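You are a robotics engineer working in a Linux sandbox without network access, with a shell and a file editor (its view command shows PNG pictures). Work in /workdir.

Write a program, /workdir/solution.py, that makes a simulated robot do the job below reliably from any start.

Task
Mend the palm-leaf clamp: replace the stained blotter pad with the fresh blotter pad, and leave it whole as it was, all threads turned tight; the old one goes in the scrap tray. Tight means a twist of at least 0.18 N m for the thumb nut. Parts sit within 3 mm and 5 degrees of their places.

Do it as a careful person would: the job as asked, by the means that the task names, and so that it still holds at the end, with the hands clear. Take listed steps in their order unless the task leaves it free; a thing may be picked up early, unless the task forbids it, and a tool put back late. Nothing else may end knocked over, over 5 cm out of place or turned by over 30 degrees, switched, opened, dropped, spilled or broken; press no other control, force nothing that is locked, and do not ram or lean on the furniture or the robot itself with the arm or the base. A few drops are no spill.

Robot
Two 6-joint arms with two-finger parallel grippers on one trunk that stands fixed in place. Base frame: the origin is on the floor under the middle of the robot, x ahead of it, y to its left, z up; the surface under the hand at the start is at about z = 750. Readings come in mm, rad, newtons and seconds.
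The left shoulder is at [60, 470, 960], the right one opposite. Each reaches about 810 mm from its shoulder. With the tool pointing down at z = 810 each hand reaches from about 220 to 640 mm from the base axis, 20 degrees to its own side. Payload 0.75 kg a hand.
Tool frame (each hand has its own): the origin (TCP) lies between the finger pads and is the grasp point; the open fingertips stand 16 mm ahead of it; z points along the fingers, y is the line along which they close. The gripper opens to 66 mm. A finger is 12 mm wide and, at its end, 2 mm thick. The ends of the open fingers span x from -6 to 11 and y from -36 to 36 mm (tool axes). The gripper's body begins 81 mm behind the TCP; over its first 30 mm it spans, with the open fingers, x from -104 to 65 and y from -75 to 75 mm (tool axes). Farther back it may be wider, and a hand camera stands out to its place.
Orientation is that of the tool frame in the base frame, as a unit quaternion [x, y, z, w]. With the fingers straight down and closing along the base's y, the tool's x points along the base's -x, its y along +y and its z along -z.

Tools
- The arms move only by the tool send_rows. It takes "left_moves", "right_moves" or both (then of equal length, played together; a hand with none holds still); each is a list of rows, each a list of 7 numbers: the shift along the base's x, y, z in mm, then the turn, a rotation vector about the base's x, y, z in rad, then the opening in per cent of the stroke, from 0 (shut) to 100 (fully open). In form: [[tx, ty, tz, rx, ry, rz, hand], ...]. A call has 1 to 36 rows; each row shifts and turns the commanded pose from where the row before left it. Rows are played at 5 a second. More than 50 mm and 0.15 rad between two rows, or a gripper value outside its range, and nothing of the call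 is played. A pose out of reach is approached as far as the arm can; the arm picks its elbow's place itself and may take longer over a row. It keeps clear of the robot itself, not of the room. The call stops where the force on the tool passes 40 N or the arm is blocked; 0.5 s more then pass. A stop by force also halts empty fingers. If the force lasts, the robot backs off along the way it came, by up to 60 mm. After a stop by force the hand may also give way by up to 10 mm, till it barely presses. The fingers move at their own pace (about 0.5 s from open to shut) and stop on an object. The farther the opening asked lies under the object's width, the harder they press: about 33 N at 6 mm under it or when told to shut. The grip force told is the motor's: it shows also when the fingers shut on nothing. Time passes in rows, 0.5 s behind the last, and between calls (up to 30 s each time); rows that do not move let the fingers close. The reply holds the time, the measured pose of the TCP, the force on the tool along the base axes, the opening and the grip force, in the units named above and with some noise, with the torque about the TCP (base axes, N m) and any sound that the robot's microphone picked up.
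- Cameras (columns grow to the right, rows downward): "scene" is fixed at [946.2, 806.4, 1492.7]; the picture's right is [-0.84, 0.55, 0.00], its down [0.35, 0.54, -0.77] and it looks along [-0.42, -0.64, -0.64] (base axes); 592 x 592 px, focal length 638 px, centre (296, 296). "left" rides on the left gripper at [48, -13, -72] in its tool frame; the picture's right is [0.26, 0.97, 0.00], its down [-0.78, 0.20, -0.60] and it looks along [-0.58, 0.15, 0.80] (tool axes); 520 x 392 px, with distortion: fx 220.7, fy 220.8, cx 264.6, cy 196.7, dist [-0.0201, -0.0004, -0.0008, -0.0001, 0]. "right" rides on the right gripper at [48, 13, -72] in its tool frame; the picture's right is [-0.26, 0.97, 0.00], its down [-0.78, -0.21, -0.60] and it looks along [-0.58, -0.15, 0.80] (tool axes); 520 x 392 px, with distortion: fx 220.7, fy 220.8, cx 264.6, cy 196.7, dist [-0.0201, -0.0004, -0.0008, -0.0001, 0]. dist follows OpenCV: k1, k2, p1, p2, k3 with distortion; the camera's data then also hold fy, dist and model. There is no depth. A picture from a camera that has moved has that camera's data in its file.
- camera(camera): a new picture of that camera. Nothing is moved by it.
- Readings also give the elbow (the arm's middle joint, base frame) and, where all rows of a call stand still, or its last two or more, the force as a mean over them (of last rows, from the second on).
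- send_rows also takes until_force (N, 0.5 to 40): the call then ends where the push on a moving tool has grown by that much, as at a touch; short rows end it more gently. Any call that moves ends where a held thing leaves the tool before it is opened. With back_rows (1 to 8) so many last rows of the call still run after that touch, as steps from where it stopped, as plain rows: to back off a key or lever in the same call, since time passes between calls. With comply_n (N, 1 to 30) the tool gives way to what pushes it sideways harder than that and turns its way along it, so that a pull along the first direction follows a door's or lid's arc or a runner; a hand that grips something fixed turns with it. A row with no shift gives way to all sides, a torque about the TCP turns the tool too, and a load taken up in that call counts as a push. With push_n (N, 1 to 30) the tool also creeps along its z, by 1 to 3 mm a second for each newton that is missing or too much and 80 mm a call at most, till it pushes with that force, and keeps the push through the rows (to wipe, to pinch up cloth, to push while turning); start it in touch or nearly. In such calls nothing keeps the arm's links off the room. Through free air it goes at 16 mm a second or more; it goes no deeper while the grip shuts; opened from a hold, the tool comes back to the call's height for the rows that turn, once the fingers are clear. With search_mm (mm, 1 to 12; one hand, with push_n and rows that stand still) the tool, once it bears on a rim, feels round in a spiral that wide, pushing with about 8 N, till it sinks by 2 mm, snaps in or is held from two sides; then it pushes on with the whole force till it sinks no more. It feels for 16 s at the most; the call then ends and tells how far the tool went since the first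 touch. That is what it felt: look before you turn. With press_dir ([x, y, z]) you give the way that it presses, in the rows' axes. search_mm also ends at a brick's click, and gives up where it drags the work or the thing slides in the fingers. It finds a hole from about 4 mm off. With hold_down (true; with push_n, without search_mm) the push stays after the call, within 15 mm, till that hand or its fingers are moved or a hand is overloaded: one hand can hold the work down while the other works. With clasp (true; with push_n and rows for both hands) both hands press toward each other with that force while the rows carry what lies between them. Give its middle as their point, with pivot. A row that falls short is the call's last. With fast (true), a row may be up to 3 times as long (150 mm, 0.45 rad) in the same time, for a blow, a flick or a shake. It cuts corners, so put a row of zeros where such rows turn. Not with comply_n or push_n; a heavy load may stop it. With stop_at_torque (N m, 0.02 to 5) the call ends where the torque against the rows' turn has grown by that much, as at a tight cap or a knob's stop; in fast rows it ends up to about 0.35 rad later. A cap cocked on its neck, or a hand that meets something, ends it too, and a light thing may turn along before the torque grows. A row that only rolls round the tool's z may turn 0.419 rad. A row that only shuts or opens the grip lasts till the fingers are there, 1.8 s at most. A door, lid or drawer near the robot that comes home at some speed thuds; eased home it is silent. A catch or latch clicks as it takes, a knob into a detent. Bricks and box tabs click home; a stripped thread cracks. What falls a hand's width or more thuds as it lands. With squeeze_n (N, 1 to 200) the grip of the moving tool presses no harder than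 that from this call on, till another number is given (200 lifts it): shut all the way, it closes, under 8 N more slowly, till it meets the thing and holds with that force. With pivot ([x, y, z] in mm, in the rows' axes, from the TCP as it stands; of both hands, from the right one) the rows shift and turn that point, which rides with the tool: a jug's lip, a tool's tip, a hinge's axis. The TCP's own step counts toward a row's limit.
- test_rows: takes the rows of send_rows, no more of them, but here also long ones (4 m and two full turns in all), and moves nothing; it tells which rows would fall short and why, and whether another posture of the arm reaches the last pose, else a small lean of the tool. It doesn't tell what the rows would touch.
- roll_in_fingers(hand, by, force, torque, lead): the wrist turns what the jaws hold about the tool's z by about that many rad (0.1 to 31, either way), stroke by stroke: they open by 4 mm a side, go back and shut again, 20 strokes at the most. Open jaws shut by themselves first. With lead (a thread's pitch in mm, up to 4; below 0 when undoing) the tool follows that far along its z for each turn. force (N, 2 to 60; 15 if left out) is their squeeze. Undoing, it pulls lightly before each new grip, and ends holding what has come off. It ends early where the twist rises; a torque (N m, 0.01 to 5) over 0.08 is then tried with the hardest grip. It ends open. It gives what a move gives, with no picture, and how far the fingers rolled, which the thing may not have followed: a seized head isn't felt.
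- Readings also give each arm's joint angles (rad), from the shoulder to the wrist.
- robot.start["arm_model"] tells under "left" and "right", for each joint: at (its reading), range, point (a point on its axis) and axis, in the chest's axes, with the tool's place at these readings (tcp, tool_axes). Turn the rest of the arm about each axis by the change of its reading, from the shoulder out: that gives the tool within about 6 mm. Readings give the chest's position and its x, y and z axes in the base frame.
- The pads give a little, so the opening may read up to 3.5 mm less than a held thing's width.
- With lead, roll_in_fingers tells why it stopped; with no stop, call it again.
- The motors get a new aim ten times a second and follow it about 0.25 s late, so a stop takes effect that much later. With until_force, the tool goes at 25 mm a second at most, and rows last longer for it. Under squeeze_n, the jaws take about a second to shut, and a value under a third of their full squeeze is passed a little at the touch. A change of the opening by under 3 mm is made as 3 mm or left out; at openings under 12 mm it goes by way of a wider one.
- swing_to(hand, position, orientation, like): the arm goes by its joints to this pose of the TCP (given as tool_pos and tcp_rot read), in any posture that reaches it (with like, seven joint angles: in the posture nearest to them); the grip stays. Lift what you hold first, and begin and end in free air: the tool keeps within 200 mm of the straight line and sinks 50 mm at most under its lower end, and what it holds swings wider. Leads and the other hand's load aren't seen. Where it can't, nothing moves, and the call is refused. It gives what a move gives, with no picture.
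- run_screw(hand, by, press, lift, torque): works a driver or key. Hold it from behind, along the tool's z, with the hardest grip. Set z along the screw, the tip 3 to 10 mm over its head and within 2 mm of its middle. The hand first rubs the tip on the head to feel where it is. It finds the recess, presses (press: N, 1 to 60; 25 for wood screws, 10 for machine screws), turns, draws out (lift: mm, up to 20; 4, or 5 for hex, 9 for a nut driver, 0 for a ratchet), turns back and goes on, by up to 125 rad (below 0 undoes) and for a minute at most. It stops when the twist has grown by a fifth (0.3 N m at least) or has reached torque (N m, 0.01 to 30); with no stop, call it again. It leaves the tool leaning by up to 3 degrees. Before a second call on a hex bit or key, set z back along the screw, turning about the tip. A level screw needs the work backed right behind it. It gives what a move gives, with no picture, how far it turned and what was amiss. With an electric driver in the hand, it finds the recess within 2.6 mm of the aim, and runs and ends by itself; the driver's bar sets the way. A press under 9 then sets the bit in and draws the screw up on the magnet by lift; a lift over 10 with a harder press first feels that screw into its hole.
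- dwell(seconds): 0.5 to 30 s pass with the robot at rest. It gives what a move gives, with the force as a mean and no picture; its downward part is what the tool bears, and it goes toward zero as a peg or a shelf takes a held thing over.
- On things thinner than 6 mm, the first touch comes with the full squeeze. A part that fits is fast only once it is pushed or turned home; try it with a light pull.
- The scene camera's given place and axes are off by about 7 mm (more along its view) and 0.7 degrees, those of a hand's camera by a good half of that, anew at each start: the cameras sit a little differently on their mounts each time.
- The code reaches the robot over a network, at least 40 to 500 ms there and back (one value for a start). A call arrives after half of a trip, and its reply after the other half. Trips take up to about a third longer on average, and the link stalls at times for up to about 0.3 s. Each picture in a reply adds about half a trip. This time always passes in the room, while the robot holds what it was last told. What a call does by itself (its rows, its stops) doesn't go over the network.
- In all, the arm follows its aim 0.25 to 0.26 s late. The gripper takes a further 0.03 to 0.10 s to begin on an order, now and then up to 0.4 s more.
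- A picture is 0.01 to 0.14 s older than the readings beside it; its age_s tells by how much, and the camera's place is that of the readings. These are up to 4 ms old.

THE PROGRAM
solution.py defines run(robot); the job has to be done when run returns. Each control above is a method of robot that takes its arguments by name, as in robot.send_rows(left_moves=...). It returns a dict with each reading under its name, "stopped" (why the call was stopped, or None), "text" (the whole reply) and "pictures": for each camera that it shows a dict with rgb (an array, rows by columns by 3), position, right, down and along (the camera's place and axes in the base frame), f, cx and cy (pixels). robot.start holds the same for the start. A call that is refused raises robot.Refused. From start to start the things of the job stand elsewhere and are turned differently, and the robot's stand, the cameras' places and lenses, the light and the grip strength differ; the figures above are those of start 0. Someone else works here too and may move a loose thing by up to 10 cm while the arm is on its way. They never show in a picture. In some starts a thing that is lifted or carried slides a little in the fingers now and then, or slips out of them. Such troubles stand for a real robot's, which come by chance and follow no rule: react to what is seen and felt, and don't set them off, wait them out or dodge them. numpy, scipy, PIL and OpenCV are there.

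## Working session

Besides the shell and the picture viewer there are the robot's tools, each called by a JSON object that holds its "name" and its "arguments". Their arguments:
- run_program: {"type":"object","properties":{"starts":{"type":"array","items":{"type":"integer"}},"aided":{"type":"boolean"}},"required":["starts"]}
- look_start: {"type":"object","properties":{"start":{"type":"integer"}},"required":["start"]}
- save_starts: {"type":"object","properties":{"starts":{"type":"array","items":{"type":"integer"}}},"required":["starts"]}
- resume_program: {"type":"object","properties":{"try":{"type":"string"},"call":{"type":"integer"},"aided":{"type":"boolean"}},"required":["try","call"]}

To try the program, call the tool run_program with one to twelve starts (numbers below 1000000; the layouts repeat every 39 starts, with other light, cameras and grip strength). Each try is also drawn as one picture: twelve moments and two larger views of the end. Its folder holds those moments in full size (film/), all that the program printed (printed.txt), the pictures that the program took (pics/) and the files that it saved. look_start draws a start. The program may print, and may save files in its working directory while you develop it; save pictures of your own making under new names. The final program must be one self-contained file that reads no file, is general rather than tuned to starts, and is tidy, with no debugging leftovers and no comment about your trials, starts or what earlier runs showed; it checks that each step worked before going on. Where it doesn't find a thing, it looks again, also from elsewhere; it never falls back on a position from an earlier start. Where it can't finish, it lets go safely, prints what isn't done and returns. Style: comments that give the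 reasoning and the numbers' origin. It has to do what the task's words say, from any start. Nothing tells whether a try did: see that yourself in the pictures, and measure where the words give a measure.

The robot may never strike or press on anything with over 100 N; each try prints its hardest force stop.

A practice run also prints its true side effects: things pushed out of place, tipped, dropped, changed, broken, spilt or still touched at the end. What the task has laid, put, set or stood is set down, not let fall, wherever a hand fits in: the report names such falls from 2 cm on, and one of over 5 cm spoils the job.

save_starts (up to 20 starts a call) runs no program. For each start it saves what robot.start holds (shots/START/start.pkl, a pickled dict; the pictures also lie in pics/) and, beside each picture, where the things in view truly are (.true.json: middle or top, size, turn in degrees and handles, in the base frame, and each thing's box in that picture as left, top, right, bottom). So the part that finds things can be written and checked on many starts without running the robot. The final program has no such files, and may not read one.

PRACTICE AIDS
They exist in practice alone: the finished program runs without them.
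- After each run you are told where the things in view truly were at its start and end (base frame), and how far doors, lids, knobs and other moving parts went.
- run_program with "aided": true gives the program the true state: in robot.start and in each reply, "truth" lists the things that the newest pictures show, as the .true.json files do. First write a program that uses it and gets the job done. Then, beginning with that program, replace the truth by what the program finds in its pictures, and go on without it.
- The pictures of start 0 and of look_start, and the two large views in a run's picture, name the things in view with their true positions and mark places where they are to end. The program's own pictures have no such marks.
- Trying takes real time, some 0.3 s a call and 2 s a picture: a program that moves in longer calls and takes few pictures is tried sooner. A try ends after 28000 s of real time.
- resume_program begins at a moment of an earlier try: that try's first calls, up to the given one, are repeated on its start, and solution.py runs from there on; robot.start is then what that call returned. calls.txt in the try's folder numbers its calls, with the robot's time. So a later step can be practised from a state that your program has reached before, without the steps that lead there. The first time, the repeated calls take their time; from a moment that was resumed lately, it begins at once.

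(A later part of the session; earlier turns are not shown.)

{"name": "run_program", "arguments": {"starts": [7806,7807,7808,7813,7815,7817,7820,7824,7828,7831,7833,7849], "aided": false}}

```text
start 7806: the program ran to its end; ended at 1404 s after 872 calls; force stops 0; side effects: none; picture: runs/054_start7806/film.png
truly, at the start (base frame, mm): blotter pad middle [410.0, 65.0, 770.0], turned -90.0 degrees; dark leaf bundle middle [410.0, 65.0, 781.0], turned -90.0 degrees; fresh blotter pad middle [533.0, -253.0, 755.0], turned 94.0 degrees; pale leaf bundle middle [410.0, 65.0, 804.0], turned -90.0 degrees; blotter pad middle [410.0, 65.0, 816.0], turned -90.0 degrees; clamp board middle [410.0, 65.0, 829.0], turned -90.0 degrees; thumb nut middle [410.0, 130.0, 845.0], turned -90.0 degrees; thumb nut middle [410.0, 0.0, 845.0], turned -90.0 degrees; stained blotter pad middle [410.0, 65.0, 793.0], turned -90.0 degrees; scrap top [380.0, -275.0, 754.0], turned -90.0 degrees; clamp bed middle [410.0, 65.0, 797.0], turned -90.0 degrees; scrap tray middle [380.0, -275.0, 761.0], turned -90.0 degrees; fanned book middle [680.0, -12.0, 853.0], turned -71.0 degrees; fanned book middle [710.0, -352.0, 865.0], turned -53.0 degrees; leaflet middle [437.0, 473.0, 883.0], turned -90.0 degrees
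truly, at the end (base frame, mm): blotter pad middle [409.0, 66.0, 770.0], turned -90.0 degrees; dark leaf bundle middle [409.0, 66.0, 781.0], turned -90.0 degrees; fresh blotter pad middle [408.0, 66.0, 793.0], turned 90.0 degrees; pale leaf bundle middle [409.0, 67.0, 804.0], turned -90.0 degrees; blotter pad middle [408.0, 66.0, 816.0], turned -90.0 degrees; clamp board middle [408.0, 66.0, 829.0], turned -90.0 degrees; thumb nut middle [409.0, 132.0, 845.0], turned -65.0 degrees; thumb nut middle [409.0, 2.0, 845.0], turned -163.0 degrees; stained blotter pad middle [380.0, -278.0, 759.0], turned -90.0 degrees; scrap top [380.0, -275.0, 754.0], turned -90.0 degrees; scrap tray middle [380.0, -275.0, 761.0], turned -90.0 degrees; leaflet middle [437.0, 473.0, 883.0], turned -90.0 degrees; clamp bed middle [409.0, 67.0, 797.0], turned -90.0 degrees
Trying again: the left arm was stopped (stopped in row 6 (left hand): the held thing left the tool; the commanded pose is now the measured one).
Trying again: the left arm was stopped (stopped in row 7 (left hand): the held thing left the tool; the commanded pose is now the measured one).

start 7807: the program ran to its end; ended at 1316 s after 767 calls; force stops 0; side effects: none; picture: runs/054_start7807/film.png
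truly, at the start (base frame, mm): blotter pad middle [410.0, 65.0, 770.0], turned -90.0 degrees; dark leaf bundle middle [410.0, 65.0, 781.0], turned -90.0 degrees; fresh blotter pad middle [534.0, -279.0, 755.0], turned -95.0 degrees; pale leaf bundle middle [410.0, 65.0, 804.0], turned -90.0 degrees; blotter pad middle [410.0, 65.0, 816.0], turned -90.0 degrees; clamp board middle [410.0, 65.0, 829.0], turned -90.0 degrees; thumb nut middle [410.0, 130.0, 845.0], turned -90.0 degrees; thumb nut middle [410.0, 0.0, 845.0], turned -90.0 degrees; stained blotter pad middle [410.0, 65.0, 793.0], turned -90.0 degrees; scrap top [380.0, -275.0, 754.0], turned -90.0 degrees; scrap tray middle [380.0, -275.0, 761.0], turned -90.0 degrees; clamp bed middle [410.0, 65.0, 797.0], turned -90.0 degrees; fanned book middle [680.0, -12.0, 853.0], turned -71.0 degrees; fanned book middle [710.0, -352.0, 865.0], turned -53.0 degrees
truly, at the end (base frame, mm): blotter pad middle [408.0, 68.0, 770.0], turned -90.0 degrees; dark leaf bundle middle [408.0, 68.0, 781.0], turned -90.0 degrees; fresh blotter pad middle [408.0, 68.0, 793.0], turned -90.0 degrees; pale leaf bundle middle [409.0, 68.0, 804.0], turned -90.0 degrees; blotter pad middle [409.0, 69.0, 816.0], turned -90.0 degrees; clamp board middle [409.0, 69.0, 829.0], turned -90.0 degrees; thumb nut middle [409.0, 133.0, 845.0], turned -144.0 degrees; thumb nut middle [408.0, 3.0, 845.0], turned -125.0 degrees; stained blotter pad middle [380.0, -280.0, 759.0], turned -90.0 degrees; scrap top [380.0, -275.0, 754.0], turned -90.0 degrees; scrap tray middle [380.0, -275.0, 761.0], turned -90.0 degrees; leaflet middle [442.0, 463.0, 883.0], turned -95.0 degrees; clamp bed middle [409.0, 68.0, 797.0], turned -90.0 degrees

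start 7808: the program ran to its end; ended at 1326 s after 829 calls; force stops 0; side effects: none; picture: runs/054_start7808/film.png
truly, at the start (base frame, mm): blotter pad middle [410.0, 65.0, 770.0], turned -90.0 degrees; dark leaf bundle middle [410.0, 65.0, 781.0], turned -90.0 degrees; fresh blotter pad middle [520.0, -218.0, 755.0], turned 95.0 degrees; pale leaf bundle middle [410.0, 65.0, 804.0], turned -90.0 degrees; blotter pad middle [410.0, 65.0, 816.0], turned -90.0 degrees; clamp board middle [410.0, 65.0, 829.0], turned -90.0 degrees; thumb nut middle [410.0, 130.0, 845.0], turned -90.0 degrees; thumb nut middle [410.0, 0.0, 845.0], turned -90.0 degrees; stained blotter pad middle [410.0, 65.0, 793.0], turned -90.0 degrees; scrap top [380.0, -275.0, 754.0], turned -90.0 degrees; clamp bed middle [410.0, 65.0, 797.0], turned -90.0 degrees; scrap tray middle [380.0, -275.0, 761.0], turned -90.0 degrees; fanned book middle [680.0, -12.0, 853.0], turned -71.0 degrees; leaflet middle [426.0, 461.0, 883.0], turned -84.0 degrees; fanned book middle [710.0, -352.0, 865.0], turned -53.0 degrees; toppled book middle [718.0, 175.0, 765.0], turned -174.0 degrees
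truly, at the end (base frame, mm): blotter pad middle [408.0, 66.0, 770.0], turned -90.0 degrees; dark leaf bundle middle [408.0, 66.0, 781.0], turned -90.0 degrees; fresh blotter pad middle [409.0, 66.0, 793.0], turned 90.0 degrees; pale leaf bundle middle [408.0, 67.0, 804.0], turned -90.0 degrees; blotter pad middle [409.0, 67.0, 816.0], turned -90.0 degrees; clamp board middle [409.0, 67.0, 829.0], turned -90.0 degrees; thumb nut middle [410.0, 132.0, 845.0], turned -47.0 degrees; thumb nut middle [409.0, 2.0, 845.0], turned -113.0 degrees; stained blotter pad middle [378.0, -278.0, 759.0], turned -90.0 degrees; scrap top [380.0, -275.0, 754.0], turned -90.0 degrees; leaflet middle [426.0, 461.0, 883.0], turned -84.0 degrees; scrap tray middle [380.0, -275.0, 761.0], turned -90.0 degrees; clamp bed middle [409.0, 67.0, 797.0], turned -90.0 degrees
Trying again: the left arm was stopped (stopped in row 6 (left hand): the held thing left the tool; the commanded pose is now the measured one).

start 7813: the program ran to its end; ended at 1655 s after 865 calls; force stops 0; side effects: none; picture: runs/054_start7813/film.png
truly, at the start (base frame, mm): blotter pad middle [410.0, 65.0, 770.0], turned -90.0 degrees; dark leaf bundle middle [410.0, 65.0, 781.0], turned -90.0 degrees; fresh blotter pad middle [486.0, -309.0, 755.0], turned 97.0 degrees; pale leaf bundle middle [410.0, 65.0, 804.0], turned -90.0 degrees; blotter pad middle [410.0, 65.0, 816.0], turned -90.0 degrees; clamp board middle [410.0, 65.0, 829.0], turned -90.0 degrees; thumb nut middle [410.0, 130.0, 845.0], turned -90.0 degrees; thumb nut middle [410.0, 0.0, 845.0], turned -90.0 degrees; stained blotter pad middle [410.0, 65.0, 793.0], turned -90.0 degrees; scrap top [380.0, -275.0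, 754.0], turned -90.0 degrees; clamp bed middle [410.0, 65.0, 797.0], turned -90.0 degrees; scrap tray middle [380.0, -275.0, 761.0], turned -90.0 degrees; fanned book middle [680.0, -12.0, 853.0], turned -71.0 degrees; leaflet middle [436.0, 460.0, 883.0], turned -85.0 degrees; toppled book middle [718.0, 175.0, 765.0], turned -174.0 degrees
truly, at the end (base frame, mm): blotter pad middle [409.0, 67.0, 770.0], turned -90.0 degrees; dark leaf bundle middle [409.0, 67.0, 781.0], turned -90.0 degrees; fresh blotter pad middle [410.0, 67.0, 793.0], turned 90.0 degrees; pale leaf bundle middle [410.0, 68.0, 804.0], turned -90.0 degrees; blotter pad middle [409.0, 68.0, 816.0], turned -90.0 degrees; clamp board middle [409.0, 68.0, 829.0], turned -90.0 degrees; thumb nut middle [410.0, 132.0, 845.0], turned -148.0 degrees; thumb nut middle [410.0, 2.0, 845.0], turned -118.0 degrees; stained blotter pad middle [378.0, -278.0, 759.0], turned -90.0 degrees; scrap top [380.0, -275.0, 754.0], turned -90.0 degrees; scrap tray middle [380.0, -275.0, 761.0], turned -90.0 degrees; leaflet middle [436.0, 460.0, 883.0], turned -85.0 degrees; clamp bed middle [410.0, 67.0, 797.0], turned -90.0 degrees
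Trying again: the left arm was stopped (stopped in row 11 (left hand): the held thing left the tool; the commanded pose is now the measured one).
Trying again: the left nut isn't where it was.

start 7815: the program ran to its end; ended at 1295 s after 812 calls; force stops 0; side effects: none; picture: runs/054_start7815/film.png
truly, at the start (base frame, mm): blotter pad middle [410.0, 65.0, 770.0], turned -90.0 degrees; dark leaf bundle middle [410.0, 65.0, 781.0], turned -90.0 degrees; fresh blotter pad middle [503.0, -228.0, 755.0], turned -78.0 degrees; pale leaf bundle middle [410.0, 65.0, 804.0], turned -90.0 degrees; blotter pad middle [410.0, 65.0, 816.0], turned -90.0 degrees; clamp board middle [410.0, 65.0, 829.0], turned -90.0 degrees; thumb nut middle [410.0, 130.0, 845.0], turned -90.0 degrees; thumb nut middle [410.0, 0.0, 845.0], turned -90.0 degrees; stained blotter pad middle [410.0, 65.0, 793.0], turned -90.0 degrees; scrap top [380.0, -275.0, 754.0], turned -90.0 degrees; clamp bed middle [410.0, 65.0, 797.0], turned -90.0 degrees; scrap tray middle [380.0, -275.0, 761.0], turned -90.0 degrees; leaflet middle [421.0, 467.0, 883.0], turned -89.0 degrees; fanned book middle [680.0, -12.0, 853.0], turned -71.0 degrees
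truly, at the end (base frame, mm): blotter pad middle [408.0, 67.0, 770.0], turned -90.0 degrees; dark leaf bundle middle [408.0, 67.0, 781.0], turned -90.0 degrees; fresh blotter pad middle [408.0, 67.0, 793.0], turned -90.0 degrees; pale leaf bundle middle [408.0, 66.0, 804.0], turned -90.0 degrees; blotter pad middle [409.0, 67.0, 816.0], turned -90.0 degrees; clamp board middle [409.0, 68.0, 829.0], turned -91.0 degrees; thumb nut middle [409.0, 132.0, 845.0], turned 153.0 degrees; thumb nut middle [409.0, 2.0, 845.0], turned -114.0 degrees; stained blotter pad middle [380.0, -278.0, 759.0], turned -90.0 degrees; scrap top [380.0, -275.0, 754.0], turned -90.0 degrees; leaflet middle [421.0, 467.0, 883.0], turned -89.0 degrees; scrap tray middle [380.0, -275.0, 761.0], turned -90.0 degrees; clamp bed middle [409.0, 67.0, 797.0], turned -90.0 degrees
Trying again: the right hand can't get round the stained pad.

start 7817: the program ran to its end; ended at 972 s after 630 calls; force stops 0; side effects: none; picture: runs/054_start7817/film.png
truly, at the start (base frame, mm): blotter pad middle [410.0, 15.0, 770.0], turned -90.0 degrees; dark leaf bundle middle [410.0, 15.0, 781.0], turned -90.0 degrees; fresh blotter pad middle [535.0, -329.0, 755.0], turned -90.0 degrees; pale leaf bundle middle [410.0, 15.0, 804.0], turned -90.0 degrees; blotter pad middle [410.0, 15.0, 816.0], turned -90.0 degrees; clamp board middle [410.0, 15.0, 829.0], turned -90.0 degrees; thumb nut middle [410.0, 80.0, 845.0], turned -90.0 degrees; thumb nut middle [410.0, -50.0, 845.0], turned -90.0 degrees; stained blotter pad middle [410.0, 15.0, 793.0], turned -90.0 degrees; scrap top [380.0, -325.0, 754.0], turned -90.0 degrees; clamp bed middle [410.0, 15.0, 797.0], turned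 -90.0 degrees; scrap tray middle [380.0, -325.0, 761.0], turned -90.0 degrees; leaflet middle [442.0, 389.0, 883.0], turned -88.0 degrees; fanned book middle [680.0, -62.0, 853.0], turned -71.0 degrees; fanned book middle [710.0, -402.0, 865.0], turned -53.0 degrees; toppled book middle [718.0, 126.0, 765.0], turned -174.0 degrees
truly, at the end (base frame, mm): blotter pad middle [410.0, 16.0, 770.0], turned -90.0 degrees; dark leaf bundle middle [410.0, 16.0, 781.0], turned -90.0 degrees; fresh blotter pad middle [411.0, 15.0, 793.0], turned -90.0 degrees; pale leaf bundle middle [411.0, 16.0, 804.0], turned -90.0 degrees; blotter pad middle [411.0, 16.0, 816.0], turned -90.0 degrees; clamp board middle [410.0, 16.0, 829.0], turned -90.0 degrees; thumb nut middle [410.0, 81.0, 845.0], turned -50.0 degrees; thumb nut middle [410.0, -49.0, 845.0], turned -28.0 degrees; stained blotter pad middle [381.0, -325.0, 759.0], turned -90.0 degrees; scrap top [380.0, -325.0, 754.0], turned -90.0 degrees; leaflet middle [442.0, 389.0, 883.0], turned -88.0 degrees; scrap tray middle [380.0, -325.0, 761.0], turned -90.0 degrees; clamp bed middle [410.0, 16.0, 797.0], turned -90.0 degrees

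start 7820: the program ran to its end; ended at 996 s after 655 calls; force stops 0; side effects: none; picture: runs/054_start7820/film.png
truly, at the start (base frame, mm): blotter pad middle [410.0, 115.0, 770.0], turned -90.0 degrees; dark leaf bundle middle [410.0, 115.0, 781.0], turned -90.0 degrees; fresh blotter pad middle [527.0, -240.0, 755.0], turned -87.0 degrees; pale leaf bundle middle [410.0, 115.0, 804.0], turned -90.0 degrees; blotter pad middle [410.0, 115.0, 816.0], turned -90.0 degrees; clamp board middle [410.0, 115.0, 829.0], turned -90.0 degrees; thumb nut middle [410.0, 180.0, 845.0], turned -90.0 degrees; thumb nut middle [410.0, 50.0, 845.0], turned -90.0 degrees; stained blotter pad middle [410.0, 115.0, 793.0], turned -90.0 degrees; scrap top [380.0, -225.0, 754.0], turned -90.0 degrees; scrap tray middle [380.0, -225.0, 761.0], turned -90.0 degrees; clamp bed middle [410.0, 115.0, 797.0], turned -90.0 degrees; fanned book middle [710.0, -302.0, 865.0], turned -53.0 degrees; fanned book middle [680.0, 38.0, 853.0], turned -71.0 degrees
truly, at the end (base frame, mm): blotter pad middle [410.0, 115.0, 770.0], turned -90.0 degrees; dark leaf bundle middle [410.0, 115.0, 781.0], turned -90.0 degrees; fresh blotter pad middle [410.0, 114.0, 793.0], turned -90.0 degrees; pale leaf bundle middle [410.0, 116.0, 804.0], turned -90.0 degrees; blotter pad middle [410.0, 115.0, 816.0], turned -90.0 degrees; clamp board middle [410.0, 115.0, 829.0], turned -91.0 degrees; thumb nut middle [410.0, 180.0, 845.0], turned -35.0 degrees; thumb nut middle [410.0, 50.0, 845.0], turned -68.0 degrees; stained blotter pad middle [380.0, -230.0, 759.0], turned -90.0 degrees; scrap top [380.0, -225.0, 754.0], turned -90.0 degrees; leaflet middle [399.0, 496.0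, 883.0], turned -84.0 degrees; scrap tray middle [380.0, -225.0, 761.0], turned -90.0 degrees; clamp bed middle [410.0, 115.0, 797.0], turned -90.0 degrees
Trying again: the left arm was stopped (stopped in row 9 (left hand): the held thing left the tool; the commanded pose is now the measured one).

start 7824: the program ran to its end; ended at 1261 s after 795 calls; force stops 0; side effects: none; picture: runs/054_start7824/film.png
truly, at the start (base frame, mm): blotter pad middle [460.0, 115.0, 770.0], turned -90.0 degrees; dark leaf bundle middle [460.0, 115.0, 781.0], turned -90.0 degrees; fresh blotter pad middle [552.0, -230.0, 755.0], turned -91.0 degrees; pale leaf bundle middle [460.0, 115.0, 804.0], turned -90.0 degrees; blotter pad middle [460.0, 115.0, 816.0], turned -90.0 degrees; clamp board middle [460.0, 115.0, 829.0], turned -90.0 degrees; thumb nut middle [460.0, 180.0, 845.0], turned -90.0 degrees; thumb nut middle [460.0, 50.0, 845.0], turned -90.0 degrees; stained blotter pad middle [460.0, 115.0, 793.0], turned -90.0 degrees; scrap top [430.0, -225.0, 754.0], turned -90.0 degrees; scrap tray middle [430.0, -225.0, 761.0], turned -90.0 degrees; clamp bed middle [460.0, 115.0, 797.0], turned -90.0 degrees; fanned book middle [730.0, 38.0, 853.0], turned -71.0 degrees
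truly, at the end (base frame, mm): blotter pad middle [460.0, 114.0, 770.0], turned -90.0 degrees; dark leaf bundle middle [460.0, 114.0, 781.0], turned -90.0 degrees; fresh blotter pad middle [459.0, 114.0, 793.0], turned -90.0 degrees; pale leaf bundle middle [459.0, 113.0, 804.0], turned -91.0 degrees; blotter pad middle [459.0, 115.0, 816.0], turned -90.0 degrees; clamp board middle [458.0, 115.0, 829.0], turned -90.0 degrees; thumb nut middle [459.0, 179.0, 845.0], turned -56.0 degrees; thumb nut middle [459.0, 49.0, 845.0], turned -118.0 degrees; stained blotter pad middle [430.0, -226.0, 759.0], turned -90.0 degrees; scrap top [430.0, -225.0, 754.0], turned -90.0 degrees; scrap tray middle [430.0, -225.0, 761.0], turned -90.0 degrees; leaflet middle [503.0, 505.0, 883.0], turned -89.0 degrees; clamp bed middle [459.0, 114.0, 797.0], turned -90.0 degrees

start 7828: the program ran to its end; ended at 1108 s after 631 calls; force stops 0; side effects: none; picture: runs/054_start7828/film.png
truly, at the start (base frame, mm): blotter pad middle [410.0, 115.0, 770.0], turned -90.0 degrees; dark leaf bundle middle [410.0, 115.0, 781.0], turned -90.0 degrees; fresh blotter pad middle [498.0, -272.0, 755.0], turned -103.0 degrees; pale leaf bundle middle [410.0, 115.0, 804.0], turned -90.0 degrees; blotter pad middle [410.0, 115.0, 816.0], turned -90.0 degrees; clamp board middle [410.0, 115.0, 829.0], turned -90.0 degrees; thumb nut middle [410.0, 180.0, 845.0], turned -90.0 degrees; thumb nut middle [410.0, 50.0, 845.0], turned -90.0 degrees; stained blotter pad middle [410.0, 115.0, 793.0], turned -90.0 degrees; scrap top [380.0, -225.0, 754.0], turned -90.0 degrees; clamp bed middle [410.0, 115.0, 797.0], turned -90.0 degrees; scrap tray middle [380.0, -225.0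, 761.0], turned -90.0 degrees; leaflet middle [403.0, 507.0, 883.0], turned -91.0 degrees; fanned book middle [680.0, 38.0, 853.0], turned -71.0 degrees; toppled book middle [718.0, 226.0, 765.0], turned -174.0 degrees
truly, at the end (base frame, mm): blotter pad middle [410.0, 115.0, 770.0], turned -90.0 degrees; dark leaf bundle middle [410.0, 115.0, 781.0], turned -90.0 degrees; fresh blotter pad middle [410.0, 114.0, 793.0], turned -90.0 degrees; pale leaf bundle middle [409.0, 116.0, 804.0], turned -91.0 degrees; blotter pad middle [409.0, 115.0, 816.0], turned -90.0 degrees; clamp board middle [409.0, 115.0, 829.0], turned -90.0 degrees; thumb nut middle [410.0, 180.0, 845.0], turned -47.0 degrees; thumb nut middle [409.0, 50.0, 845.0], turned -60.0 degrees; stained blotter pad middle [381.0, -229.0, 759.0], turned -90.0 degrees; scrap top [380.0, -225.0, 754.0], turned -90.0 degrees; leaflet middle [403.0, 507.0, 883.0], turned -91.0 degrees; scrap tray middle [380.0, -225.0, 761.0], turned -90.0 degrees; clamp bed middle [409.0, 115.0, 797.0], turned -90.0 degrees

start 7831: the program ran to its end; ended at 1230 s after 761 calls; force stops 0; side effects: none; picture: runs/054_start7831/film.png
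truly, at the start (base frame, mm): blotter pad middle [460.0, 115.0, 770.0], turned -90.0 degrees; dark leaf bundle middle [460.0, 115.0, 781.0], turned -90.0 degrees; fresh blotter pad middle [555.0, -171.0, 755.0], turned -89.0 degrees; pale leaf bundle middle [460.0, 115.0, 804.0], turned -90.0 degrees; blotter pad middle [460.0, 115.0, 816.0], turned -90.0 degrees; clamp board middle [460.0, 115.0, 829.0], turned -90.0 degrees; thumb nut middle [460.0, 180.0, 845.0], turned -90.0 degrees; thumb nut middle [460.0, 50.0, 845.0], turned -90.0 degrees; stained blotter pad middle [460.0, 115.0, 793.0], turned -90.0 degrees; scrap top [430.0, -225.0, 754.0], turned -90.0 degrees; scrap tray middle [430.0, -225.0, 761.0], turned -90.0 degrees; clamp bed middle [460.0, 115.0, 797.0], turned -90.0 degrees; leaflet middle [499.0, 492.0, 883.0], turned -92.0 degrees; fanned book middle [730.0, 38.0, 853.0], turned -71.0 degrees
truly, at the end (base frame, mm): blotter pad middle [458.0, 117.0, 770.0], turned -90.0 degrees; dark leaf bundle middle [458.0, 117.0, 781.0], turned -90.0 degrees; fresh blotter pad middle [458.0, 118.0, 793.0], turned -90.0 degrees; pale leaf bundle middle [459.0, 118.0, 804.0], turned -90.0 degrees; blotter pad middle [458.0, 118.0, 816.0], turned -90.0 degrees; clamp board middle [458.0, 117.0, 829.0], turned -90.0 degrees; thumb nut middle [459.0, 182.0, 845.0], turned -39.0 degrees; thumb nut middle [459.0, 52.0, 845.0], turned -63.0 degrees; stained blotter pad middle [428.0, -228.0, 759.0], turned -90.0 degrees; scrap top [430.0, -225.0, 754.0], turned -90.0 degrees; scrap tray middle [430.0, -225.0, 761.0], turned -90.0 degrees; leaflet middle [499.0, 492.0, 883.0], turned -92.0 degrees; clamp bed middle [459.0, 117.0, 797.0], turned -90.0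 degrees

start 7833: the program ran to its end; ended at 1362 s after 810 calls; force stops 0; side effects: none; picture: runs/054_start7833/film.png
truly, at the start (base frame, mm): blotter pad middle [410.0, 65.0, 770.0], turned -90.0 degrees; dark leaf bundle middle [410.0, 65.0, 781.0], turned -90.0 degrees; fresh blotter pad middle [525.0, -197.0, 755.0], turned 90.0 degrees; pale leaf bundle middle [410.0, 65.0, 804.0], turned -90.0 degrees; blotter pad middle [410.0, 65.0, 816.0], turned -90.0 degrees; clamp board middle [410.0, 65.0, 829.0], turned -90.0 degrees; thumb nut middle [410.0, 130.0, 845.0], turned -90.0 degrees; thumb nut middle [410.0, 0.0, 845.0], turned -90.0 degrees; stained blotter pad middle [410.0, 65.0, 793.0], turned -90.0 degrees; scrap top [380.0, -275.0, 754.0], turned -90.0 degrees; clamp bed middle [410.0, 65.0, 797.0], turned -90.0 degrees; scrap tray middle [380.0, -275.0, 761.0], turned -90.0 degrees; fanned book middle [680.0, -12.0, 853.0], turned -71.0 degrees
truly, at the end (base frame, mm): blotter pad middle [409.0, 65.0, 770.0], turned -90.0 degrees; dark leaf bundle middle [409.0, 65.0, 781.0], turned -90.0 degrees; fresh blotter pad middle [410.0, 65.0, 793.0], turned 90.0 degrees; pale leaf bundle middle [409.0, 66.0, 804.0], turned -91.0 degrees; blotter pad middle [410.0, 65.0, 816.0], turned -90.0 degrees; clamp board middle [409.0, 65.0, 829.0], turned -91.0 degrees; thumb nut middle [410.0, 130.0, 845.0], turned -60.0 degrees; thumb nut middle [409.0, 0.0, 845.0], turned -126.0 degrees; stained blotter pad middle [381.0, -274.0, 759.0], turned -89.0 degrees; scrap top [380.0, -275.0, 754.0], turned -90.0 degrees; leaflet middle [417.0, 446.0, 883.0], turned -91.0 degrees; scrap tray middle [380.0, -275.0, 761.0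], turned -90.0 degrees; clamp bed middle [410.0, 65.0, 797.0], turned -90.0 degrees

start 7849: the program ran to its end; ended at 1141 s after 622 calls; force stops 0; side effects: none; picture: runs/054_start7849/film.png
truly, at the start (base frame, mm): blotter pad middle [410.0, 115.0, 770.0], turned -90.0 degrees; dark leaf bundle middle [410.0, 115.0, 781.0], turned -90.0 degrees; fresh blotter pad middle [508.0, -231.0, 755.0], turned -78.0 degrees; pale leaf bundle middle [410.0, 115.0, 804.0], turned -90.0 degrees; blotter pad middle [410.0, 115.0, 816.0], turned -90.0 degrees; clamp board middle [410.0, 115.0, 829.0], turned -90.0 degrees; thumb nut middle [410.0, 180.0, 845.0], turned -90.0 degrees; thumb nut middle [410.0, 50.0, 845.0], turned -90.0 degrees; stained blotter pad middle [410.0, 115.0, 793.0], turned -90.0 degrees; scrap top [380.0, -225.0, 754.0], turned -90.0 degrees; clamp bed middle [410.0, 115.0, 797.0], turned -90.0 degrees; scrap tray middle [380.0, -225.0, 761.0], turned -90.0 degrees; fanned book middle [680.0, 38.0, 853.0], turned -71.0 degrees; leaflet middle [408.0, 508.0, 883.0], turned -99.0 degrees
truly, at the end (base frame, mm): blotter pad middle [407.0, 118.0, 770.0], turned -90.0 degrees; dark leaf bundle middle [407.0, 118.0, 781.0], turned -90.0 degrees; fresh blotter pad middle [407.0, 118.0, 793.0], turned -90.0 degrees; pale leaf bundle middle [407.0, 119.0, 804.0], turned -90.0 degrees; blotter pad middle [407.0, 118.0, 816.0], turned -90.0 degrees; clamp board middle [407.0, 118.0, 829.0], turned -90.0 degrees; thumb nut middle [408.0, 183.0, 845.0], turned -49.0 degrees; thumb nut middle [407.0, 53.0, 845.0], turned -156.0 degrees; stained blotter pad middle [379.0, -229.0, 759.0], turned -90.0 degrees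; scrap top [380.0, -225.0, 754.0], turned -90.0 degrees; leaflet middle [408.0, 508.0, 883.0], turned -99.0 degrees; scrap tray middle [380.0, -225.0, 761.0], turned -90.0 degrees; clamp bed middle [408.0, 118.0, 797.0], turned -90.0 degrees
```

```bash
cd /workdir && md5sum solution.py bak19/solution.py
cat dev/drift.py; cat dev/pulls.py; python dev/drift.py 050 2>&1 | tail -40
```

```text
f6e4015bb4072ccc614a14e3985c981d  solution.py
f6e4015bb4072ccc614a14e3985c981d  bak19/solution.py
"""drift.py PREFIX: true bed pose at each sighting, printed where it changes"""
import sys,glob,pickle,re,types,numpy as np
for f in sorted(glob.glob(f'/workdir/runs/{sys.argv[1]}*/log.pkl')):
    L=pickle.load(open(f,'rb')); t=open(f.replace('log.pkl','dbg.txt')).read()
    marks=[(int(m[1]),m[2]+' '+m[3]) for m in re.finditer(r'\n#(\d+) t=\S+ (unscrew|start_thread|tighten|put_on_posts|take_plate) \[(.*)\]',t)]
    last=None;out=[];ln=0
    for e in L:
        b=[x for x in e['truth'] or [] if x['name']=='clamp bed' and 'centre' in x]
        if not b: continue
        c=np.r_[b[0]['centre'][:2],b[0]['yaw']]
        if last is None: first=c
        elif np.abs(c-last).max()>.4:
            m=[x for n,x in marks if n<e['n']][-1].replace("'",'').replace('left, ','L ').replace('right, ','R ')
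            out.append(f"{ln}-{e['n']} {m} {' '.join(f'{v:g}' for v in c-first)}")
        last=c;ln=e['n']
    print(f.split('/')[-2],'|',' | '.join(out))
"""pulls.py PREFIX..: each pull test step by step: rise/side/Fz"""
import sys,glob,re,pickle,numpy as np
sys.path.insert(0,'/workdir/dev')
import sol as S, types
def pulls(prefixes):
  for p in prefixes:
    for f in sorted(glob.glob(f'/workdir/runs/{p}*/dbg.txt')):
        lines=open(f).read().split('\n'); lag={e['n']:e for e in pickle.load(open(f.replace('dbg.txt','lag.pkl'),'rb'))}
        ck=sorted(glob.glob(f.replace('dbg.txt','ck_*.pkl')),key=lambda s:int(s.split('_')[-1][:-4]))[1]
        job=pickle.load(open(ck,'rb'))[0]
        for i,l in enumerate(lines):
            if not l.startswith('     pull'): continue
            ns=[];k=i-1
            while 'move*' in lines[k]: ns.insert(0,int(re.search(r'#(\d+)',lines[k])[1])); k-=1
            free='True' in l
            if not free: ns=ns[:-1]
            E=[lag[n] for n in ns]; arm=job.arms[E[0]['arm']=='right']
            yield f.split('/')[-2][-4:],free,arm,E
if __name__=='__main__':
    rows=[]
    for name,free,arm,E in pulls(sys.argv[1:]):
        T0,J=arm.forward(E[0]['start'],True); out=np.r_[T0[:2,3]-arm.shoulder[:2],0]; out/=np.linalg.norm(out)
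        s=' '.join(f"{d[2]:.1f}/{d@out:.1f}/{-e['F'][2]:.0f}" for e in E for d in [arm.forward(e['end'])[:3,3]-T0[:3,3]])
        rows.append((free,int(arm.stretch(T0)),f"{name} {s}"))
    for r in sorted(rows): print('FREE' if r[0] else 'held',r[1],r[2])
050_start5070 | 521-530 start_thread L left nut 0 -1 0 | 684-697 start_thread L right nut 0 -2 0 | 702-707 tighten L right nut 0 -1 0 | 755-760 tighten L right nut 0 0 0 | 787-792 tighten L right nut -1 0 0
050_start5071 | 65-70 unscrew L left nut 0 1 0 | 869-874 tighten L right nut -1 1 0 | 918-923 tighten L right nut -1 2 0
050_start5072 | 91-96 unscrew L left nut 0 1 0 | 241-254 unscrew L right nut -2 1 -1 | 314-318 take_plate L pale bundle -2 1 0 | 518-529 start_thread L left nut -2 1 -1 | 619-632 start_thread L right nut -3 1 -1 | 632-637 tighten L right nut -3 2 -1 | 682-687 tighten L right nut -4 2 -1 | 687-692 tighten L right nut -4 3 -1 | 743-752 tighten L right nut 2 -1 1
050_start5073 | 91-96 unscrew L left nut 0 1 0 | 713-726 start_thread L right nut -3 2 -1 | 777-787 start_thread L right nut -3 1 -1 | 875-888 start_thread L right nut -3 2 -1
050_start5079 | 264-276 unscrew L right nut -1 0 0 | 630-640 start_thread L left nut -1 0 -1 | 776-781 tighten L right nut -2 0 -1
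050_start5081 | 551-557 tighten L left nut 0 1 0 | 590-596 tighten L left nut 0 0 0 | 687-692 tighten L right nut 0 1 0 | 694-699 tighten L right nut 0 0 0 | 701-706 tighten L right nut 0 1 0 | 706-711 tighten L right nut -1 1 0
050_start5084 | 250-263 unscrew L right nut 0 -1 0 | 626-632 tighten L left nut 0 0 0 | 669-685 start_thread L right nut 0 -1 0 | 703-708 tighten L right nut 0 0 0
050_start5092 | 77-82 unscrew L left nut 0 1 0 | 143-148 unscrew R right nut 0 0 0 | 416-423 start_thread L left nut 0 -1 0 | 669-678 tighten R right nut 0 -2 0
050_start5099 | 123-128 unscrew L right nut -1 0 0 | 128-133 unscrew L right nut -1 1 0 | 446-457 start_thread L left nut -2 1 0
050_start5108 | 321-326 take_plate L stained pad -1 1 0
```

View /workdir/runs/054_start7849/film.png

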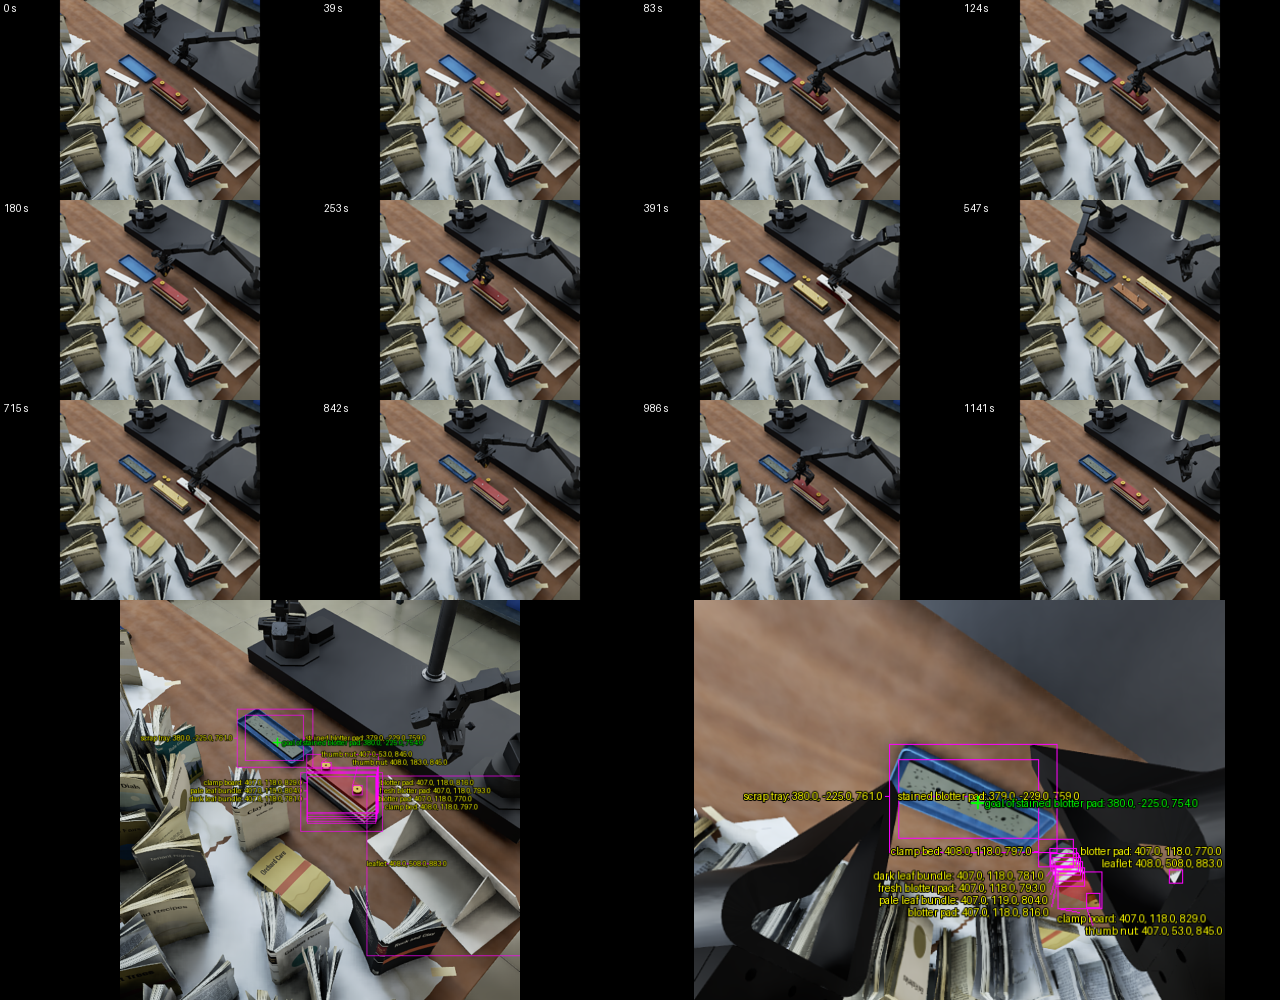

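```bash
cd /workdir && md5sum solution.py bak19/solution.py && wc -l solution.py && python3 -m py_compile solution.py && echo compiled && grep -nE "open\(|pickle|np\.load|imread|truth|aided|imwrite|\.save\(" solution.py; ls runs | tail -15; cat dev/res.sh
```

```text
f6e4015bb4072ccc614a14e3985c981d  solution.py
f6e4015bb4072ccc614a14e3985c981d  bak19/solution.py
2040 solution.py
compiled
052_start7829
052_start7832
052_start7838
054_start7806
054_start7807
054_start7808
054_start7813
054_start7815
054_start7817
054_start7820
054_start7824
054_start7828
054_start7831
054_start7833
054_start7849
#!/bin/bash
# res.sh RUN N [extra.py]: solution.py that goes on from checkpoint ck_N.pkl of that run
cd /workdir
python - <<P > /tmp/ck.py
import glob,zlib,base64
f=sorted(glob.glob('/workdir/runs/$1*/ck_$2.pkl'))[0]
print('_CK='+repr(base64.b64encode(zlib.compress(open(f,'rb').read())).decode()))
P
[ -n "$3" ] && cat $3 >> /tmp/ck.py
dev/build.sh /tmp/ck.py
```

```bash
cd /workdir && for d in runs/054_*; do echo "== $d"; ls $d | tr '\n' ' '; echo; cat $d/printed.txt | tail -20; done
```

```text
== runs/054_start7806
calls.txt film film.png pics printed.txt solution.py 
Trying again: the left arm was stopped (stopped in row 6 (left hand): the held thing left the tool; the commanded pose is now the measured one).
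Trying again: the left arm was stopped (stopped in row 7 (left hand): the held thing left the tool; the commanded pose is now the measured one).
== runs/054_start7807
calls.txt film film.png pics printed.txt solution.py 
== runs/054_start7808
calls.txt film film.png pics printed.txt solution.py 
Trying again: the left arm was stopped (stopped in row 6 (left hand): the held thing left the tool; the commanded pose is now the measured one).
== runs/054_start7813
calls.txt film film.png pics printed.txt solution.py 
Trying again: the left arm was stopped (stopped in row 11 (left hand): the held thing left the tool; the commanded pose is now the measured one).
Trying again: the left nut isn't where it was.
== runs/054_start7815
calls.txt film film.png pics printed.txt solution.py 
Trying again: the right hand can't get round the stained pad.
== runs/054_start7817
calls.txt film film.png pics printed.txt solution.py 
== runs/054_start7820
calls.txt film film.png pics printed.txt solution.py 
Trying again: the left arm was stopped (stopped in row 9 (left hand): the held thing left the tool; the commanded pose is now the measured one).
== runs/054_start7824
calls.txt film film.png pics printed.txt solution.py 
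== runs/054_start7828
calls.txt film film.png pics printed.txt solution.py 
== runs/054_start7831
calls.txt film film.png pics printed.txt solution.py 
== runs/054_start7833
calls.txt film film.png pics printed.txt solution.py 
== runs/054_start7849
calls.txt film film.png pics printed.txt solution.py 
```

```bash
cd /workdir && tail -45 runs/054_start7849/calls.txt | cut -c1-220; grep -n "def tighten" -A75 solution.py | cut -c1-130
```

```text
578 1068.5 s send_rows
579 1070.2 s send_rows
580 1071.5 s send_rows
581 1074.0 s send_rows
582 1074.4 s camera
583 1075.8 s send_rows
584 1077.5 s send_rows
585 1079.2 s send_rows
586 1080.5 s send_rows
587 1083.0 s send_rows
588 1083.4 s camera
589 1084.8 s send_rows
590 1086.5 s send_rows
591 1088.2 s send_rows
592 1089.5 s send_rows
593 1091.9 s send_rows
594 1092.2 s camera
595 1093.8 s send_rows
596 1095.5 s send_rows
597 1097.1 s send_rows
598 1098.4 s send_rows
599 1100.9 s send_rows
600 1101.5 s camera
601 1103.0 s send_rows
602 1104.7 s send_rows
603 1106.4 s send_rows
604 1107.7 s send_rows
605 1110.2 s send_rows
606 1110.5 s camera
607 1113.6 s send_rows
608 1114.0 s camera
609 1115.5 s send_rows
610 1117.2 s send_rows
611 1118.5 s send_rows
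612 1119.7 s send_rows
613 1120.8 s send_rows
614 1121.9 s send_rows
615 1123.0 s send_rows
616 1124.3 s send_rows
617 1124.6 s camera
618 1126.8 s send_rows
619 1128.1 s send_rows
620 1134.5 s send_rows
621 1134.8 s camera
622 1140.4 s send_rows
1845:    def tighten(self, arm, nut):
1846-        """Run the gripped nut down by quarter turns.  What the wrist reads while it runs freely is
1847-        friction; what it reads beyond that is the twist, which is brought up in ever shorter steps
1848-        till two readings agree, or till it grows no more because the fingers slip."""
1849-        low, high, lean = self.turning(arm, nut)
1850-        readings, most = [], 0.0
1851-        for _ in range(int((THREAD_TURNS + 3) * 2 * np.pi / (high - low))):
1852-            heading, twists = high, [0.0] * 3
1853-            while heading > low + 1e-3:
1854-                step = (TIGHT - most) / SEAT_STIFFNESS * (2 if nut.turns > 0.7 else 1)
1855-                step = min(np.clip(step, 0.15, np.pi / 2), heading - low)
1856-                self.stroke(arm, nut, heading, heading - step, lean)
1857-                heading -= step
1858-                readings.append(arm.torque())
1859-                twists.append(readings[-1] - (np.median(readings[:12]) if len(readings) > 8 else WRIST_FRICTION))
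1860-                most = max(*twists[-2:], 0.7 * most)
1861-                slipping = np.mean(twists[-4:]) > TIGHT_ENOUGH and twists[-1] < twists[-4] + 0.02
1862-                if min(twists[-2:]) > TIGHT or slipping:
1863-                    return
1864-            self.new_grip(arm, nut, high, low, lean)
1865-        raise Mishap(f"the {nut.name} doesn't get tight")
1866-
1867-    # ---- the steps; each begins with empty hands and goes on from wherever a mishap has left things
1868-
1869-    def take_nut_off(self, nut):
1870-        self.settle(nut)
1871-        if nut in self.clamp.nuts:
1872-            self.unscrew(self.owner(nut), nut)
1873-            self.put_aside(self.owner(nut))
1874-
1875-    def pile_up(self, plate):
1876-        self.bring_near(self.worker, plate)
1877-        self.take_plate(self.worker, plate)
1878-        self.put_on_pile(self.worker)
1879-
1880-    def in_tray(self, plate):
1881-        corners = apply(inverse(self.tray.pose) @ plate.pose, plate.corners())
1882-        return np.all(np.abs(corners) < (TRAY[0] / 2, TRAY[1] / 2, TRAY[2]))
1883-
1884-    def scrap(self, plate):
1885-        if not self.in_tray(plate):
1886-            arm = self.nearest(self.tray.pose[:3, 3])
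1887-            self.bring_near(arm, plate)
1888-            self.take_plate(arm, plate)
1889-            self.set_down(arm, pose(p=(0, 0, TRAY_FLOOR)), self.tray)
1890-        if not self.in_tray(plate):
1891-            raise Mishap(f"the {plate.name} doesn't lie in the tray")
1892-
1893-    def put_plate_on(self, plate):
1894-        arm = self.worker
1895-        if plate not in self.clamp.plates:
1896-            self.bring_near(arm, plate)
1897-            error = self.sight_posts(arm, lambda: self.plate_grasp(arm, plate, self.clamp.at(0, 0, POST_TOP + 5)))
1898-            self.take_plate(arm, plate)
1899-            arm.error = error
1900-            self.put_on_posts(arm, plate)
1901-
1902-    def put_nut_on(self, nut):
1903-        arm = self.owner(nut)
1904-        self.settle(nut)
1905-        if nut in self.clamp.nuts:
1906-            self.approach_nut(arm, nut, *self.turning(arm, nut)[1:])
1907-        else:
1908-            self.start_thread(arm, nut)
1909-        self.tighten(arm, nut)
1910-        arm.release(nut)
1911-        nut.turns = 0.0
1912-        self.see(arm, nut)
1913-        if nut.pose[2, 3] > self.clamp.nut_height(nut) + 2.5:
1914-            nut.turns = (nut.pose[2, 3] - self.clamp.nut_height(nut)) / PITCH
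1915-            self.take_nut_off(nut)
1916-            raise Mishap(f"the {nut.name} jammed before it was down")
1917-        arm.withdraw()
1918-
1919-    def finish(self):
1920-        self.travel(self.worker, hand_pose(self.clamp.pose[:3, 3] + (-60, 30 * self.worker.side, 210), 0.0))
```

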